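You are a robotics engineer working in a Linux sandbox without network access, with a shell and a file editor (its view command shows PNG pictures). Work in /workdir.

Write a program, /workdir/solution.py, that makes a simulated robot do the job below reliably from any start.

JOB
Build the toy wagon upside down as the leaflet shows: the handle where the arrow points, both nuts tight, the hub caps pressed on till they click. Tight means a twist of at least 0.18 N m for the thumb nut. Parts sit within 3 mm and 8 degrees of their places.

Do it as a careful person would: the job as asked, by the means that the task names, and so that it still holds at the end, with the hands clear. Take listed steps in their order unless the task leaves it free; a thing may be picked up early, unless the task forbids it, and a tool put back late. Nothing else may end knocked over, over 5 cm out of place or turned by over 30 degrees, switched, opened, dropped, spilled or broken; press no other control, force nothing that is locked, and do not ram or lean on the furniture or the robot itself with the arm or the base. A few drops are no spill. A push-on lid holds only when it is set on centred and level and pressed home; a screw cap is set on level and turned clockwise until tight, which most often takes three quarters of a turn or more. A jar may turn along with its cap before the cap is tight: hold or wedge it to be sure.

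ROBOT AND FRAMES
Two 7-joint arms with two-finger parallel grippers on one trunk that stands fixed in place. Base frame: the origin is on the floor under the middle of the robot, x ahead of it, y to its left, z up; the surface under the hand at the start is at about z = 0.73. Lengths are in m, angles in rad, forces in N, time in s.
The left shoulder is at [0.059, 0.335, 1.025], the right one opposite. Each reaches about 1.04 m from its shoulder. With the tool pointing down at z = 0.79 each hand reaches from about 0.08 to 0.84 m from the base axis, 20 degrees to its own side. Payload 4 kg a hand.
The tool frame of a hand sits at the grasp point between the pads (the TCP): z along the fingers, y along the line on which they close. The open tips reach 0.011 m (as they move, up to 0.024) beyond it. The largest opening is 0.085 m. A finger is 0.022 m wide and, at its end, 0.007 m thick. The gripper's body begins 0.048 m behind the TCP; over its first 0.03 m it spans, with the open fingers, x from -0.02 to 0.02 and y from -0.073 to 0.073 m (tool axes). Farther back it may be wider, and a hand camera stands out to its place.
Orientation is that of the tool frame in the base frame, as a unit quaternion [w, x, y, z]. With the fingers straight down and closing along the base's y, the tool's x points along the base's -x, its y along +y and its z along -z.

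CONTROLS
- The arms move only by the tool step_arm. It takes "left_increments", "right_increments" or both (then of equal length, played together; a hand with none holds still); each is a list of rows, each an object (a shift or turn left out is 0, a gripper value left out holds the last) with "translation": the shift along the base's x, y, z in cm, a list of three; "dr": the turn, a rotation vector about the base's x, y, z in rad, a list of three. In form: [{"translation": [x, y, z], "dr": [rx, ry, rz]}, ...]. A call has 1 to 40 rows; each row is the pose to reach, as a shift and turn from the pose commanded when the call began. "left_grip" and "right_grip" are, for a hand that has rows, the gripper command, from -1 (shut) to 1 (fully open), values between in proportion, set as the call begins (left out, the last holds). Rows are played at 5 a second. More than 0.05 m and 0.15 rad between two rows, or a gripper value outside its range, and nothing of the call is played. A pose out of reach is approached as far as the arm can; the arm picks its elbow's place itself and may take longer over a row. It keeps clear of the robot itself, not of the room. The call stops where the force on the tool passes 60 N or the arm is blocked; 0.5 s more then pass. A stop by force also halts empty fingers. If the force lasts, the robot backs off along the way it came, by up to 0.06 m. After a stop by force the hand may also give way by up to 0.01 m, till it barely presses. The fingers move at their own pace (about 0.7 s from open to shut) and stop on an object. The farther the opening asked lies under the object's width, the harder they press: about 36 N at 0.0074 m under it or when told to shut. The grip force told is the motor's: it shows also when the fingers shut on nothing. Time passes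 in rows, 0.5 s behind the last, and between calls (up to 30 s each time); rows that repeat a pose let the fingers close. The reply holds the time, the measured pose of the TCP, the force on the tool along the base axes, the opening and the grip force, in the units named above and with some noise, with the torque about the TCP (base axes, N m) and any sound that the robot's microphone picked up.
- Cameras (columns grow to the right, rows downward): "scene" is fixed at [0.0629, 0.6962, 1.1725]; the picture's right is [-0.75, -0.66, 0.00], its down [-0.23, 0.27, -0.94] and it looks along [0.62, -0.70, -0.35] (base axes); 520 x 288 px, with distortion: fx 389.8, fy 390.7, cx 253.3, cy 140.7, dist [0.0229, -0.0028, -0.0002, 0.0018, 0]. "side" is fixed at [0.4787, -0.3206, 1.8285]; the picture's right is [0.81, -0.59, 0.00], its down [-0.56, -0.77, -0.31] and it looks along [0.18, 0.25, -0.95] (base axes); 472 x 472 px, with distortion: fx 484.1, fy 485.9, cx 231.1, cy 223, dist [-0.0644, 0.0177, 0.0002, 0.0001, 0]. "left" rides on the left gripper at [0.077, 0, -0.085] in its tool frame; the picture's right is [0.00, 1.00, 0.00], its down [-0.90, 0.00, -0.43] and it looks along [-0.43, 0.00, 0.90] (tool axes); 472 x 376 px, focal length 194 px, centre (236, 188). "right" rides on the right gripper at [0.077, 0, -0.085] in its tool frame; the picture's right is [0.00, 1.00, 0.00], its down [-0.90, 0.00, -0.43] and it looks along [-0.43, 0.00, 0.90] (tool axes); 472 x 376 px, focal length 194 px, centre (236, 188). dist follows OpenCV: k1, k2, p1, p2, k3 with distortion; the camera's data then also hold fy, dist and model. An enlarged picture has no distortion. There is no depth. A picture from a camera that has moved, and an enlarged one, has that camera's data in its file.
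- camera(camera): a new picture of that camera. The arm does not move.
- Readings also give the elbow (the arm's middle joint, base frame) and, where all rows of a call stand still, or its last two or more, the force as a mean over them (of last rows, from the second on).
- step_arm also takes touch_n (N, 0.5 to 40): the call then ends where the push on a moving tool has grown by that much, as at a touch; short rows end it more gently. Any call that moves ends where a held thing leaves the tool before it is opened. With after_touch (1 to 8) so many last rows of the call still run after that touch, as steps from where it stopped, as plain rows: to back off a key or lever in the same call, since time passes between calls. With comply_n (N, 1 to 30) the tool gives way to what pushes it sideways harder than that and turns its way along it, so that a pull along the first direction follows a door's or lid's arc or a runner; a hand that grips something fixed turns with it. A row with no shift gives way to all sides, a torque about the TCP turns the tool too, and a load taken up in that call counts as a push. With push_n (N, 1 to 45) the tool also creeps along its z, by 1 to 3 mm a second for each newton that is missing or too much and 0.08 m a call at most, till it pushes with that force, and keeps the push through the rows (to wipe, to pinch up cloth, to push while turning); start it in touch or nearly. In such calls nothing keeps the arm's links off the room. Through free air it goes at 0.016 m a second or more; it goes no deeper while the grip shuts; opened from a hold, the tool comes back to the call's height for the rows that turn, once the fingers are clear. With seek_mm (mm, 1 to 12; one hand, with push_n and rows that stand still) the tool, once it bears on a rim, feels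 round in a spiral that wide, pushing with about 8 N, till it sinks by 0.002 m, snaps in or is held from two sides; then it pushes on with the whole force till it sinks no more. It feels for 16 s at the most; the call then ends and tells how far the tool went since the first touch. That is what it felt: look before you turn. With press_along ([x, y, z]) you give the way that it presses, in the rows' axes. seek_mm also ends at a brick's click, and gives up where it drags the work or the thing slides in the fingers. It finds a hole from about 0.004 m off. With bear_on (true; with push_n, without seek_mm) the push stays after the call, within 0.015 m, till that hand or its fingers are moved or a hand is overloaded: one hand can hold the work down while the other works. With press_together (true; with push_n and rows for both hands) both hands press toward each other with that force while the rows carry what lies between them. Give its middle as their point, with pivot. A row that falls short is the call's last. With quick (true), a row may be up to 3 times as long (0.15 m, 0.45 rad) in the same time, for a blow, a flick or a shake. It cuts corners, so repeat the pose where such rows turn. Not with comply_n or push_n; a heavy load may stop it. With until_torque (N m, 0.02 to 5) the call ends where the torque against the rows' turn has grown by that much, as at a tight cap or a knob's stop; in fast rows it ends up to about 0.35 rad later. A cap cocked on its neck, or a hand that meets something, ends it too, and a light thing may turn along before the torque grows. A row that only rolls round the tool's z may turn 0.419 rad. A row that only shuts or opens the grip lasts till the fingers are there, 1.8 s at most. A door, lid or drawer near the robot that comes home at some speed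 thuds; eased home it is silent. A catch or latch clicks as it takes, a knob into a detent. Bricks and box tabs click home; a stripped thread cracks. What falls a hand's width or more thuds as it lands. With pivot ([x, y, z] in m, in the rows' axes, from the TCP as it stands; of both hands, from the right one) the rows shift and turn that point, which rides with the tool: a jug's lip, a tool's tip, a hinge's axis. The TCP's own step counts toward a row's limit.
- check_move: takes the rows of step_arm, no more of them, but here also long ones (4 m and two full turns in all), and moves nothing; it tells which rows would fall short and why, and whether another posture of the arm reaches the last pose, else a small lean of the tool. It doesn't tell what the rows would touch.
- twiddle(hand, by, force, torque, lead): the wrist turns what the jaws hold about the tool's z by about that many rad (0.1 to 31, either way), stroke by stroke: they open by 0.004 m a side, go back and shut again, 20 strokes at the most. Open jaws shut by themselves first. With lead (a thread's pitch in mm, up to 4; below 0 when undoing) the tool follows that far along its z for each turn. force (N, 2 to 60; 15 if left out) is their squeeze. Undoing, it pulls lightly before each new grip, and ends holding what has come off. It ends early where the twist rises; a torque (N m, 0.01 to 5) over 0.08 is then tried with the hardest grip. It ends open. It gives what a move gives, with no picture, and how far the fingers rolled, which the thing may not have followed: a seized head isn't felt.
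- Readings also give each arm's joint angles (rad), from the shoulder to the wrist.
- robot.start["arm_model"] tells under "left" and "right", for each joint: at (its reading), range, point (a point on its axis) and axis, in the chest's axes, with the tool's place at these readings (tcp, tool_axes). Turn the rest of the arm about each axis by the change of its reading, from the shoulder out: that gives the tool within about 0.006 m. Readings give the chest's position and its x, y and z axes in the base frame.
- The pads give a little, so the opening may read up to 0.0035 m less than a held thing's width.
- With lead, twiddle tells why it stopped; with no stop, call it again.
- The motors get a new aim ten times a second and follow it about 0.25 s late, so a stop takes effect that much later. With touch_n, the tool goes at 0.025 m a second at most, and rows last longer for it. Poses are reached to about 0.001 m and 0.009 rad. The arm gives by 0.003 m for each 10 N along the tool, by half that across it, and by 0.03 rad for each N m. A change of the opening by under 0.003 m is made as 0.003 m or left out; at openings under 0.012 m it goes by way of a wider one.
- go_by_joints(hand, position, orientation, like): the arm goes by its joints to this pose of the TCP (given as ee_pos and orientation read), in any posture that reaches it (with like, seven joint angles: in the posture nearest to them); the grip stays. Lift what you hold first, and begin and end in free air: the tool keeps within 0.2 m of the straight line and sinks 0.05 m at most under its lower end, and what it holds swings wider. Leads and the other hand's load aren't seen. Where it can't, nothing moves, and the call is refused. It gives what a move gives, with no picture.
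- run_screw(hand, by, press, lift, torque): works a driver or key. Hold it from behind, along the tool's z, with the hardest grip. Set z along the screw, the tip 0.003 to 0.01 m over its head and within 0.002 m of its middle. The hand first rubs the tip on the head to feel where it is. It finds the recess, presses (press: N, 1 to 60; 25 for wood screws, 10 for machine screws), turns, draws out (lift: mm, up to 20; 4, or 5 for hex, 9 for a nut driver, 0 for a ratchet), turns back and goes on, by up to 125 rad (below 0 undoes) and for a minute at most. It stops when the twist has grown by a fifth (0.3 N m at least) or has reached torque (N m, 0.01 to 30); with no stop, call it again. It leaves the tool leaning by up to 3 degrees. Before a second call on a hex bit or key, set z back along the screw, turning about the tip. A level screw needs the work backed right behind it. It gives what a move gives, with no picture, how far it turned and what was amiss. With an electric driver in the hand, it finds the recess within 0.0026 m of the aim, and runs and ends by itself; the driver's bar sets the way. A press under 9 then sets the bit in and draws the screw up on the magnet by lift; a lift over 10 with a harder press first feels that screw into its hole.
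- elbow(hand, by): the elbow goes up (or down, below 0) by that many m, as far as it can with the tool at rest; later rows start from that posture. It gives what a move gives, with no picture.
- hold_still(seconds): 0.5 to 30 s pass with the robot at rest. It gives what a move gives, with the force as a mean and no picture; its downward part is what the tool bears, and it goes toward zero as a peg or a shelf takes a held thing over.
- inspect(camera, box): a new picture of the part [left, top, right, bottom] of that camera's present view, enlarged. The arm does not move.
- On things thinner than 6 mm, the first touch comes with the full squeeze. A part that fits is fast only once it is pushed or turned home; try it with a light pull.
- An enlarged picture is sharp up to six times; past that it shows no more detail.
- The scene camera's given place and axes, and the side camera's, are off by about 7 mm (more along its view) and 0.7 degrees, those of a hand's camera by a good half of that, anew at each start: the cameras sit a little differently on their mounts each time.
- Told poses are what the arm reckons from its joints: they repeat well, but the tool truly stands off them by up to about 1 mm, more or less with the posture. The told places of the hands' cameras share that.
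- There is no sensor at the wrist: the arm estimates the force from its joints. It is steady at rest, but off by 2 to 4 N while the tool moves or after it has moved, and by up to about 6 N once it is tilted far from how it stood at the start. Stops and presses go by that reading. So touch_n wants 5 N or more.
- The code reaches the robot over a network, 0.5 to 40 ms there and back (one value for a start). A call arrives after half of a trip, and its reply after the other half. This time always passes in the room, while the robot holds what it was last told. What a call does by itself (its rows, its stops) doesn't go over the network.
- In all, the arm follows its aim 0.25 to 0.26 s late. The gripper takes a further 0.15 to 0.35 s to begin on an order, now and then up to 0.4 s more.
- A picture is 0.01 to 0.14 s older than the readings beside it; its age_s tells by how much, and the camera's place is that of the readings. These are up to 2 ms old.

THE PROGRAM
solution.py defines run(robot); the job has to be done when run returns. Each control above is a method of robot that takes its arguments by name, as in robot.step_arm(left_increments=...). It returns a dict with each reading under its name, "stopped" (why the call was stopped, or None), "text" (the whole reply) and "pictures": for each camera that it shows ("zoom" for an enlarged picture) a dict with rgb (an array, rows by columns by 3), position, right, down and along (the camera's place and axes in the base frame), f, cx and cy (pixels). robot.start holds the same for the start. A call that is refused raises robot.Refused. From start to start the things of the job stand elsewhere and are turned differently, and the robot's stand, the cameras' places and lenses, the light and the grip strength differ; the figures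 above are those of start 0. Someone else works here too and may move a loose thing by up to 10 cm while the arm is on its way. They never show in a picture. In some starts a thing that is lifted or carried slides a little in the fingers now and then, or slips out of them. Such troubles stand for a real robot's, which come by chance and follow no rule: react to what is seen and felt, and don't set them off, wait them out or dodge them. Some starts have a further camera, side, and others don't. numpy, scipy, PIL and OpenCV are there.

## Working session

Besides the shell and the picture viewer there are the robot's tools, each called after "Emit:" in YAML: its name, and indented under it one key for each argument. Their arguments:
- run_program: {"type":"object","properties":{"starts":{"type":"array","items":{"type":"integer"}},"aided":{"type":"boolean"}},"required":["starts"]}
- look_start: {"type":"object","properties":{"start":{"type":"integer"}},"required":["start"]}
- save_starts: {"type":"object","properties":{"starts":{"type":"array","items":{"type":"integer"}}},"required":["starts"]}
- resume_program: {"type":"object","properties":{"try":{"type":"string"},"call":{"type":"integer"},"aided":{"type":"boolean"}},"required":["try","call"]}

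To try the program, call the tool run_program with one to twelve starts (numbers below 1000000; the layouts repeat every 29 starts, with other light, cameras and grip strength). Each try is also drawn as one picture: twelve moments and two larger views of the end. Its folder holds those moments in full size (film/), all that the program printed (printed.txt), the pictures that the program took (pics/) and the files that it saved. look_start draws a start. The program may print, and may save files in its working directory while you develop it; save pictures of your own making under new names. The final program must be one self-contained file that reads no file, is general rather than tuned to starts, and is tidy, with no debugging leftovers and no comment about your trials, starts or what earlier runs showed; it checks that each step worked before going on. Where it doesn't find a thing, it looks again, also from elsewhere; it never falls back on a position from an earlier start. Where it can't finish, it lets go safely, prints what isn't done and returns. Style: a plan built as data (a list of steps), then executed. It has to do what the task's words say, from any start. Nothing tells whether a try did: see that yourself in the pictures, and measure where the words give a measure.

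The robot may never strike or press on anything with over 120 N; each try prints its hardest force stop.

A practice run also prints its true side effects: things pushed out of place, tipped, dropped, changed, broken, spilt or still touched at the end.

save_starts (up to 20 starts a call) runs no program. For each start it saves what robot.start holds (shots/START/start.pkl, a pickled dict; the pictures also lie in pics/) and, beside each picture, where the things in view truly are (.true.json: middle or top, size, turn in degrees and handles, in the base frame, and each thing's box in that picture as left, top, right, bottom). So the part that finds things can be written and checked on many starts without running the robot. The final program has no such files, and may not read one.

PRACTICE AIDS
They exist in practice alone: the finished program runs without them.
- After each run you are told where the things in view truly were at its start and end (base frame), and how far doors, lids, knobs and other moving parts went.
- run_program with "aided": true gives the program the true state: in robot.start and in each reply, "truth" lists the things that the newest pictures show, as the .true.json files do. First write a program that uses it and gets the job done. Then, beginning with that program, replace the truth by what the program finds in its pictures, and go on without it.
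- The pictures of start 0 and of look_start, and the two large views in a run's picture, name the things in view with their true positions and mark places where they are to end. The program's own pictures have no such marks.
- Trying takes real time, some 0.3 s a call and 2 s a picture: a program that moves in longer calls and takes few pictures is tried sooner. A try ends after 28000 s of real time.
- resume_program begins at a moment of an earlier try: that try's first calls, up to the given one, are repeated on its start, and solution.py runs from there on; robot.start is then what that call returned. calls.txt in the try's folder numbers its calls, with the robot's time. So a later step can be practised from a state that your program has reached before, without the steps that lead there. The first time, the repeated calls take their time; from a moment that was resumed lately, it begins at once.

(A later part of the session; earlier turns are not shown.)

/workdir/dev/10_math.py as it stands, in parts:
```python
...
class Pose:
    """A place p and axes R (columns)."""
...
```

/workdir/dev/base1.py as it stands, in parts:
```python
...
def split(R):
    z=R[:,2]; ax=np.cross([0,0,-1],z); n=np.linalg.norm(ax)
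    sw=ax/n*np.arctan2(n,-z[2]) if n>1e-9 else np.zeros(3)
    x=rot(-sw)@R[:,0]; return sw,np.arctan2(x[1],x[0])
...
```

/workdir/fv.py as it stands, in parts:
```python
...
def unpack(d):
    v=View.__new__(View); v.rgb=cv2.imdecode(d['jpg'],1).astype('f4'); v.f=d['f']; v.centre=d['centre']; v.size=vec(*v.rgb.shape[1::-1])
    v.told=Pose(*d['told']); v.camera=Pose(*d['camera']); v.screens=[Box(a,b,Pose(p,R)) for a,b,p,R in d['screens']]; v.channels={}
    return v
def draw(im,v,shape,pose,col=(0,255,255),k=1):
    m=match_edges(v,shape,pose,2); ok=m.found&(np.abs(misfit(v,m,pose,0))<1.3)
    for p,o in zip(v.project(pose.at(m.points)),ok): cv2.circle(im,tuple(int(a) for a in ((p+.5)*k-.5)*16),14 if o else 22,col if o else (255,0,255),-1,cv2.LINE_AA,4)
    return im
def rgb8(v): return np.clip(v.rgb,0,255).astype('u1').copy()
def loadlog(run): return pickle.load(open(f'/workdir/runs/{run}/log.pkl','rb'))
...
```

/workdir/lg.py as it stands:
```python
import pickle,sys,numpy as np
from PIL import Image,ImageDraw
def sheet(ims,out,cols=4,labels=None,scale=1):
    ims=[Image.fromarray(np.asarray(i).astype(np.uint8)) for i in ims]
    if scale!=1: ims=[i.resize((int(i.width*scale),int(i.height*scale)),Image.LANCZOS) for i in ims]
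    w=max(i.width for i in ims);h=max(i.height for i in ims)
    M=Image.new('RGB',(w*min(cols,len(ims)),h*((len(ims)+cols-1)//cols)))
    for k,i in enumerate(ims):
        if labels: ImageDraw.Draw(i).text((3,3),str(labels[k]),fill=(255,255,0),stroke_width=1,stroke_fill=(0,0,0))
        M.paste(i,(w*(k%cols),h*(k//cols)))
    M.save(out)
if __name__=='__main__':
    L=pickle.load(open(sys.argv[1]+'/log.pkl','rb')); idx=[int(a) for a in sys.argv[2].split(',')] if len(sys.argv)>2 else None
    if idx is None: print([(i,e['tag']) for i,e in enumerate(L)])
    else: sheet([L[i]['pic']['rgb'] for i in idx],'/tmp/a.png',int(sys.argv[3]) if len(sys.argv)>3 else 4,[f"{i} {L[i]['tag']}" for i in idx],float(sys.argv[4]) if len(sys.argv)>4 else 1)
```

```bash
cd /workdir && grep -n -E "passed|60 N|blocked" runs/027_start92/out.txt | cut -c1-260; sed -n 586,600p runs/027_start92/out.txt | sed 's/  */ /g' | cut -c1-170; cat mock.py plan.py; cat st.py; cat dev/10_math.py
```

```text
552:  #614 801s g 3 r [ 522.7 -125.5  812.6] F [-1.7 -0.6  1.4]  sw 0.3 q 0.4 0.8 0.8 w 7.6/36  row 3 (right hand): the force on the tool passed its limit at 71 N (the readings are from after the stop); the commanded pose is now the measured one {'stops so far
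 #646 847s g 3 r [ 522.8 -124.9 768.3] F [-0.3 -1. 0.6] sw 0.3 q 0.4 0.8 0.8 w 78.8/0 {'stops so far': '1, the hardest at 71 N'} 
 #647 850s g 6 r [ 523.1 -125.2 768.7] F [ 0.7 -0.7 0.3] sw 0.3 q 0.4 0.8 0.7 w 57.6/36 {'right_grip': np.float64(-1.0)} {'stops so far': '1, the hardest at 71 N'} 
 #648 851s g 4 r [ 524. -125.3 788.7] F [ 0.4 -1.1 -3.9] sw 0.3 q 0.4 0.8 0.8 w 57.6/36 {'stops so far': '1, the hardest at 71 N'} 
 #649 853s g 6 l [ 514.7 299.8 1039.5] F [ 0.7 2.3 -1. ] sw 0.0 q 0.1 0.7 -0.1 w 0.0/29 {'left_grip': np.float64(-1.0)} {'stops so far': '1, the hardest at 71 N'} 
 #650 857s g 16 l [536. 88.6 830.6] F [-2.3 0.5 0.8] sw -0.1 q -0.2 0.9 -1.8 w 0.0/29 {'stops so far': '1, the hardest at 71 N'} REAL 12
 #651 859s g 3 l [535.8 89.2 801.2] F [-0.2 0.1 0.7] sw -0.1 q -0.2 0.8 -1.8 w 0.0/29 {'stops so far': '1, the hardest at 71 N'} 
 #652 860s g 4 l [534.3 80.3 800.1] F [-3.1 0.1 1.2] sw -0.1 q -0.2 0.9 -1.8 w 0.0/29 {'stops so far': '1, the hardest at 71 N'} 
line_up [#652 cpu 199 real 1564]
 #653 862s g 5 r [ 523.4 -124.8 848.7] F [ 0.7 -2.3 -4. ] sw 0.3 q 0.3 0.9 0.8 w 57.6/36 {'stops so far': '1, the hardest at 71 N'} 
 #654 863s g 2 r [ 520.2 -148.7 849.2] F [ 0.3 -0.1 0. ] sw 0.3 q 0.3 0.9 0.9 w 57.6/36 {'stops so far': '1, the hardest at 71 N'} 
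 #655 864s g 4 r [ 519.9 -149.5 796.3] F [0.8 0.3 0.7] sw 0.3 q 0.4 0.8 0.8 w 57.6/36 {'stops so far': '1, the hardest at 71 N'} 
 fit45 line_up beam_edges sup 0.55 n 20 at [524. -28.9 770.2] d [-3.8 0.2 0.2] dr [-0. -0. -0.3]
TROUBLE line_up the beam is not where it was seen
 #657 866s g 6 l [534.3 80.4 800.2] F [-2.1 -0.2 1. ] sw -0.1 q -0.2 0.9 -1.8 w 0.0/29 {'left_grip': np.float64(-1.0)} {'stops so far': '1, the hardest at 71 N'} 
 #658 867s g 3 l [533.9 80. 830.6] F [-0.5 -1. -0.6] sw -0.1 q -0.2 0.9 -1.8 w 0.0/29 {'stops so far': '1, the hardest at 71 N'} 
"""Kinematic mock: checks the planner on saved layouts."""
import sys,glob,json,pickle,time
sys.path.insert(0,'/workdir')
exec(''.join(open(f).read() for f in sorted(glob.glob('/workdir/dev/[0-9][0-9]_*.py'))))
H=open('/workdir/dev/harness.py').read()
exec(H[H.index('def truth_things'):H.index('def truth_survey')])
np.set_printoptions(precision=2,suppress=True,linewidth=200)
def layout(s):
    T={}
    for f in glob.glob(f'/workdir/shots/{s}/pics/*.true.json'):
        for t in json.load(open(f))['things']: T[(t['name'],tuple(t['centre']))]=t
    found=truth_things(T.values()); fx=[]
    for kind, fix, side in ((WHEEL, RACK, 1), (WHEEL, RACK, -1), (WASHER, STAND, 0)):
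        P=[t.pose.p for t in found if t.kind is kind and t.pose.p[1] * side >= 0]
        if len(P)==2: a,b=P; fx.append(Thing(fix, upright(vec(*(a + b)[:2] / 2, TABLE), bearing(b - a))))
    return next(t.pose for t in found if t.kind is BED), fx+[t for t in found if t.kind is not BED]
class Robot:
    Refused=KeyError
    def __init__(s,n):
        s.start=pickle.load(open(f'/workdir/shots/{n}/start.pkl','rb')); s.r=dict(s.start); s.r['stopped']=None; s.calls=0; s.rows=0; s.worst=1; s.width=0.02
    def step_arm(s,**k):
        s.calls+=1
        for arm in s.cell.arms:
            h=arm.name
            if h+'_increments' in k:
                p0=arm.pose; s.rows+=len(k[h+'_increments'])
                for row in k[h+'_increments']:
                    P=Pose(p0.p+np.array(row['translation'])/100,turn(row['dr'])@p0.R)
                    d=norm(P.p-WRIST*P.z-arm.shoulder)
                    w=arm.wrist_joints(P)
                    if arm.home is not None and (abs(w[0])>2.3 or w[1]<.15 or abs(w[2])>2.8): print('   WRIST',h,np.round(w,2),P.p,arm.attitude(P)); 
                    if d>0.733: print('   OUT OF REACH',h,round(d,3),P.p,arm.attitude(P)); break
                s.r[h+'_ee_pos']=P.p; q=Rotation.from_matrix(P.R).as_quat(); s.r[h+'_orientation']=[q[3],*q[:3]]
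            if h+'_grip' in k: s.r[h+'_grip_width']=(k[h+'_grip']+1)/2*OPEN or s.width
        return dict(s.r)
def mock_cell(n):
    r=Robot(n); cell=r.cell=Cell(r); cell.bed,cell.things=layout(n)
    cell.picture=lambda *a: None
    globals()['fit_shape']=lambda v,s,prior,*a: Fit(prior,1,100)
    for arm in cell.arms: arm.move(arm.park); arm.straighten()
    return cell
exec(open('/workdir/mock.py').read())
def survey(cell): pass
_pick=pick
def pick(cell,t):
    cell.robot.width=t.hold.width; a=lambda p: np.round(t.arm.attitude(p * t.hold.tool), 2).tolist()
    if V or t.target.p[2]<.76 or t.score<MINS: print(f"   {t.arm.name} {t.thing.kind.name} {t.pose.p*1000//1} {a(t.pose)} -> {t.target.p*1000//1} {a(t.target)} score {t.score:.2f}")
    _pick(cell,t)
def tighten(cell,arm,step):
    _c=arm.creep; h=cell.other(arm); h.creep=lambda *a,**k: True; hold_down(cell,h,step); del h.creep; let_go(cell,arm)
def squeeze(cell,step): cell.fast.add(step)
V='v' in sys.argv; MINS=-2
for n in [int(a) for a in sys.argv[1:] if a.isdigit()] or range(20):
    t0=time.time(); cell=mock_cell(n); print(n,'bed',cell.bed.p,round(cell.bed.yaw,2))
    for a in cell.arms: a.calibrated=True
    try:
        for step in PLAN:
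            prepare(cell); fit_part(cell,step); [cell.park(a) for a in cell.arms]
    except Trouble as e: print('  TROUBLE',step,e)
    print('  calls',cell.robot.calls,'rows',cell.robot.rows,'cpu %.0f'%(time.time()-t0))
"""statistics of identify over all seeds"""
exec(open('so.py').read().split("#MAIN")[0])
ALL='all' in sys.argv
if ALL: missing=lambda cell,look:1
def job(i):
    del LOG[:]; cell=setup(*M[i]); globals()['LOOKOUTS']=[]; survey(cell); out=[]
    for e in LOG:
        k=e['kind']; v,shape,prior,f=next((x for x in e['fits'] if e['thing'] and x[3].pose is e['thing'].pose),None) or max(e['fits'],key=lambda x:x[3].merit)
        c=[o for o in cell.raw if o['name'].endswith(k.name)]; t=Thing(k,f.pose)
        mid=t.pose.at((k.cloud.min(0)+k.cloud.max(0))/2) if k is HANDLE else t.middle
        o=min(c,key=lambda o:norm(vec(*o['centre'])-mid)) if c else None
        out.append(dict(kind=k.name,m=i,ok=bool(e['thing']),err=1000*norm((vec(*o['centre'])-mid)[:2]) if o else 0,tt=o['tilt'] if o else 0,tilt=np.degrees(angle_between(f.pose.z,Z)),sup=f.support,n=f.count,
             shown=f.count/sum(x.facing.sum() for x in shape(f.pose.local(v.camera.p))),s=e['seed'].strength,tile=tile(e),usual=e['fits'][0][3].support,askew=e['fits'][-1][3].support))
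    if not ALL: print(i,M[i],report(cell).split('}')[0],cell.robot.n)
    return out
M=mosaics(); cv2.setNumThreads(1)
import multiprocessing as mp
I=[a for a in sys.argv[1:] if a[0].isdigit()]
with mp.Pool(2) as P: out=sum(P.map(job,idxs(I[0]) if I else range(len(M)),1),[])
pickle.dump(out,open('/tmp/st.pkl','wb'))
for k in ('bed','wheel','handle','beam','cap','rack','stand','nut','washer'):
    E=[e for e in out if e['kind']==k]; good=[e for e in E if e['ok'] and e['err']<8]
    print(k,len(good),'sup',np.percentile([e['sup'] for e in good],[0,10,50]),'shown',np.percentile([e['shown'] for e in good],[0,10,50]),'err',np.percentile([e['err'] for e in good],[50,90,100]))
    f=lambda e:'m%d %.2f/%.2f t%.0f/%.0f e%.0f'%(e['m'],e['sup'],e['shown'],e['tilt'],e['tt'],e['err'])
    for name,sel in (('FALSE',lambda e:e['ok'] and e['err']>=8),('REJ',lambda e:not e['ok'] and e['err']<8 and k not in('rack','stand')),('TILT',lambda e:e['ok'] and e['err']<8 and abs(e['tilt']-e['tt'])>7),('near',lambda e:not e['ok'] and e['err']>=8 and e['sup']>.66)):
        if any(map(sel,E)): print('   ',name,'; '.join(f(e) for e in E if sel(e))[:600])
"""Builds the toy wagon upside down, in the leaflet's order, with both arms.

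Everything is found with the two hand cameras: colour patches say roughly where a
part is, and its edges, fitted to the enlarged picture, say exactly where.
"""
from collections import namedtuple
from contextlib import suppress
from itertools import product

import cv2
import numpy as np
from scipy.ndimage import gaussian_filter1d, map_coordinates
from scipy.optimize import least_squares
from scipy.spatial.transform import Rotation

MM = 0.001
X, Y, Z = np.eye(3)


# ---------------------------------------------------------------- frames

def vec(*values):
    return np.array(values, float)


def mm(*values):
    return vec(*values) * MM


def norm(v):
    return float(np.linalg.norm(v))


def unit(v):
    return v / np.maximum(np.linalg.norm(v, axis=-1, keepdims=True), 1e-12)


def wrap(angle):
    return (angle + np.pi) % (2 * np.pi) - np.pi


def turn(rotvec):
    return Rotation.from_rotvec(rotvec).as_matrix()


def rotvec(matrix):
    return Rotation.from_matrix(matrix).as_rotvec()


def bearing(v):
    return float(np.arctan2(v[1], v[0]))


def level(angle):
    return vec(np.cos(angle), np.sin(angle), 0)


def angle_between(a, b):
    return float(np.arccos(np.clip(unit(a) @ unit(b), -1, 1)))


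def swing(a, b):
    """The smallest rotation, as a vector, that takes direction a to direction b."""
    return unit(np.cross(a, b)) * angle_between(a, b)


class Pose:
    """A place p and axes R (columns)."""

    def __init__(self, p=(0, 0, 0), R=np.eye(3)):
        self.p, self.R = np.array(p, float), np.array(R, float)

    def __mul__(self, other):
        return Pose(self.at(other.p), self.R @ other.R)

    def inverse(self):
        return Pose(-self.p @ self.R, self.R.T)

    def at(self, points):
        return np.asarray(points) @ self.R.T + self.p

    def local(self, points):
        return (np.asarray(points) - self.p) @ self.R

    def shifted(self, shift):
        return Pose(self.p + shift, self.R)

    def nudged(self, twist):
        """Shifted and turned along its own axes."""
        return self * Pose(twist[:3], turn(twist[3:6]))

    def turned(self, rotation, about):
        R = turn(rotation)
        return Pose(about + R @ (self.p - about), R @ self.R)

    x = property(lambda self: self.R[:, 0])
    y = property(lambda self: self.R[:, 1])
    z = property(lambda self: self.R[:, 2])
    yaw = property(lambda self: bearing(self.R[:, 0]))


def upright(p, yaw=0.0):
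    return Pose(p, turn(yaw * Z))
```

```bash
cd /workdir && sed -n 545,554p runs/027_start92/out.txt | sed 's/  */ /g' | cut -c1-150; grep -h "line_up beam_edges" runs/02[67]*/out.txt | awk '{print $5"/"$7}' | sort | tr '\n' ' '; python - <<'E'
exec(open('/workdir/fv.py').read().split("if __name__")[0])
ims=[];lab=[]
for run,i in (('027_start91',63),('027_start92',45)):
    d=loadlog(run)['fits'][i]; v=unpack(d['view']); ims.append(draw(rgb8(v),v,beam_edges,Pose(*d['pose']))); lab.append(f"{run} {d['support']:.2f}")
for run in ('026_start72','026_start74'):
  for d in [d for d in loadlog(run)['fits'] if d['who']=='line_up' and d['shape']=='beam_edges'][1:3]:
    v=unpack(d['view']); ims.append(draw(rgb8(v),v,beam_edges,Pose(*d['pose']))); lab.append(f"{run} {d['support']:.2f}")
sheet(ims,'/tmp/a.png',3,lab,1.2)
E
```

```text
 fit43 check_load wheel_edges sup 0.97 n 110 at [ 518.8 -134.4 789. ] d [0.1 0.5 0.9] dr [-0.1 0. 0.1]
 #609 794s g 3 r [ 517.9 -129.2 797.8] F [-0.4 -1.2 0.4] sw 0.3 q 0.4 0.8 0.7 w 57.6/36 
 #610 795s g 4 r [ 519.7 -116.2 796.5] F [ 0.5 -2.6 0.2] sw 0.3 q 0.4 0.8 0.7 w 63.6/0 {'right_grip': np.float64(0.5)} 
TROUBLE INJECTED drop of wheel at [ 519.7 -116.2 796.5]
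 #611 798s g 5 r [ 523.3 -114.9 810.8] F [ 0.7 -1. 21.8] sw 0.3 q 0.4 0.8 0.7 w 8.0/36 {'right_grip': np.float64(-1.0)} 
 #612 799s g 4 r [ 521.7 -123. 811.3] F [ 0.6 11.2 41.2] sw 0.3 q 0.4 0.8 0.7 w 7.6/36 
 #613 800s g elbow r [ 521.9 -123. 811.3] F [ 0.3 11.5 41.7] sw 0.3 q 0.4 0.8 0.8 w 7.6/36 {'by': np.float64(0.15)} {'right hand out of reach, approac
 #614 801s g 3 r [ 522.7 -125.5 812.6] F [-1.7 -0.6 1.4] sw 0.3 q 0.4 0.8 0.8 w 7.6/36 row 3 (right hand): the force on the tool passed its limit at 7
 #615 803s g 6 l [535.6 94.2 800.7] F [-2. 2.4 1. ] sw -0.1 q -0.1 0.8 -1.9 w 0.0/29 {'left_grip': np.float64(-1.0)} {'stops so far': '1, the hardest 
 #616 804s g 3 l [535.6 94.3 831. ] F [-0.1 0.9 -0.7] sw -0.1 q -0.1 0.9 -1.9 w 0.0/29 {'stops so far': '1, the hardest at 71 N'} 
0.50/20 0.50/20 0.54/74 0.55/20 0.56/75 0.57/74 0.57/75 0.57/77 0.58/26 0.58/74 0.58/74 0.58/74 0.58/77 0.59/75 0.60/73 0.60/77 0.60/77 0.60/77 0.60/77 0.60/77 0.61/74 0.61/77 0.65/26 0.67/39 0.67/54 0.69/78 0.76/58 0.89/44 0.91/79 0.96/26 0.96/57 0.97/63 1.00/17 1.00/17 1.00/18 1.00/20 1.00/21 1.00/22 1.00/22 1.00/22 1.00/22 1.00/22 1.00/22 1.00/22 1.00/24 1.00/24 1.00/24 1.00/24 1.00/24 1.00/24 1.00/24 1.00/24 1.00/24 1.00/24 1.00/24 1.00/24 1.00/24 1.00/24 1.00/24 1.00/24 1.00/24 1.00/24 1.00/24 1.00/24 1.00/24 1.00/26 1.00/26 1.00/26 1.00/26 1.00/26 1.00/26 1.00/26 1.00/26 1.00/26 1.00/26 1.00/26 1.00/26 1.00/26 1.00/26 1.00/26 1.00/26 1.00/26 1.00/26 1.00/26 1.00/27 1.00/27 1.00/28 1.00/28 1.00/28 1.00/28 1.00/28 1.00/28 1.00/28 1.00/28 1.00/28 1.00/64 
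```

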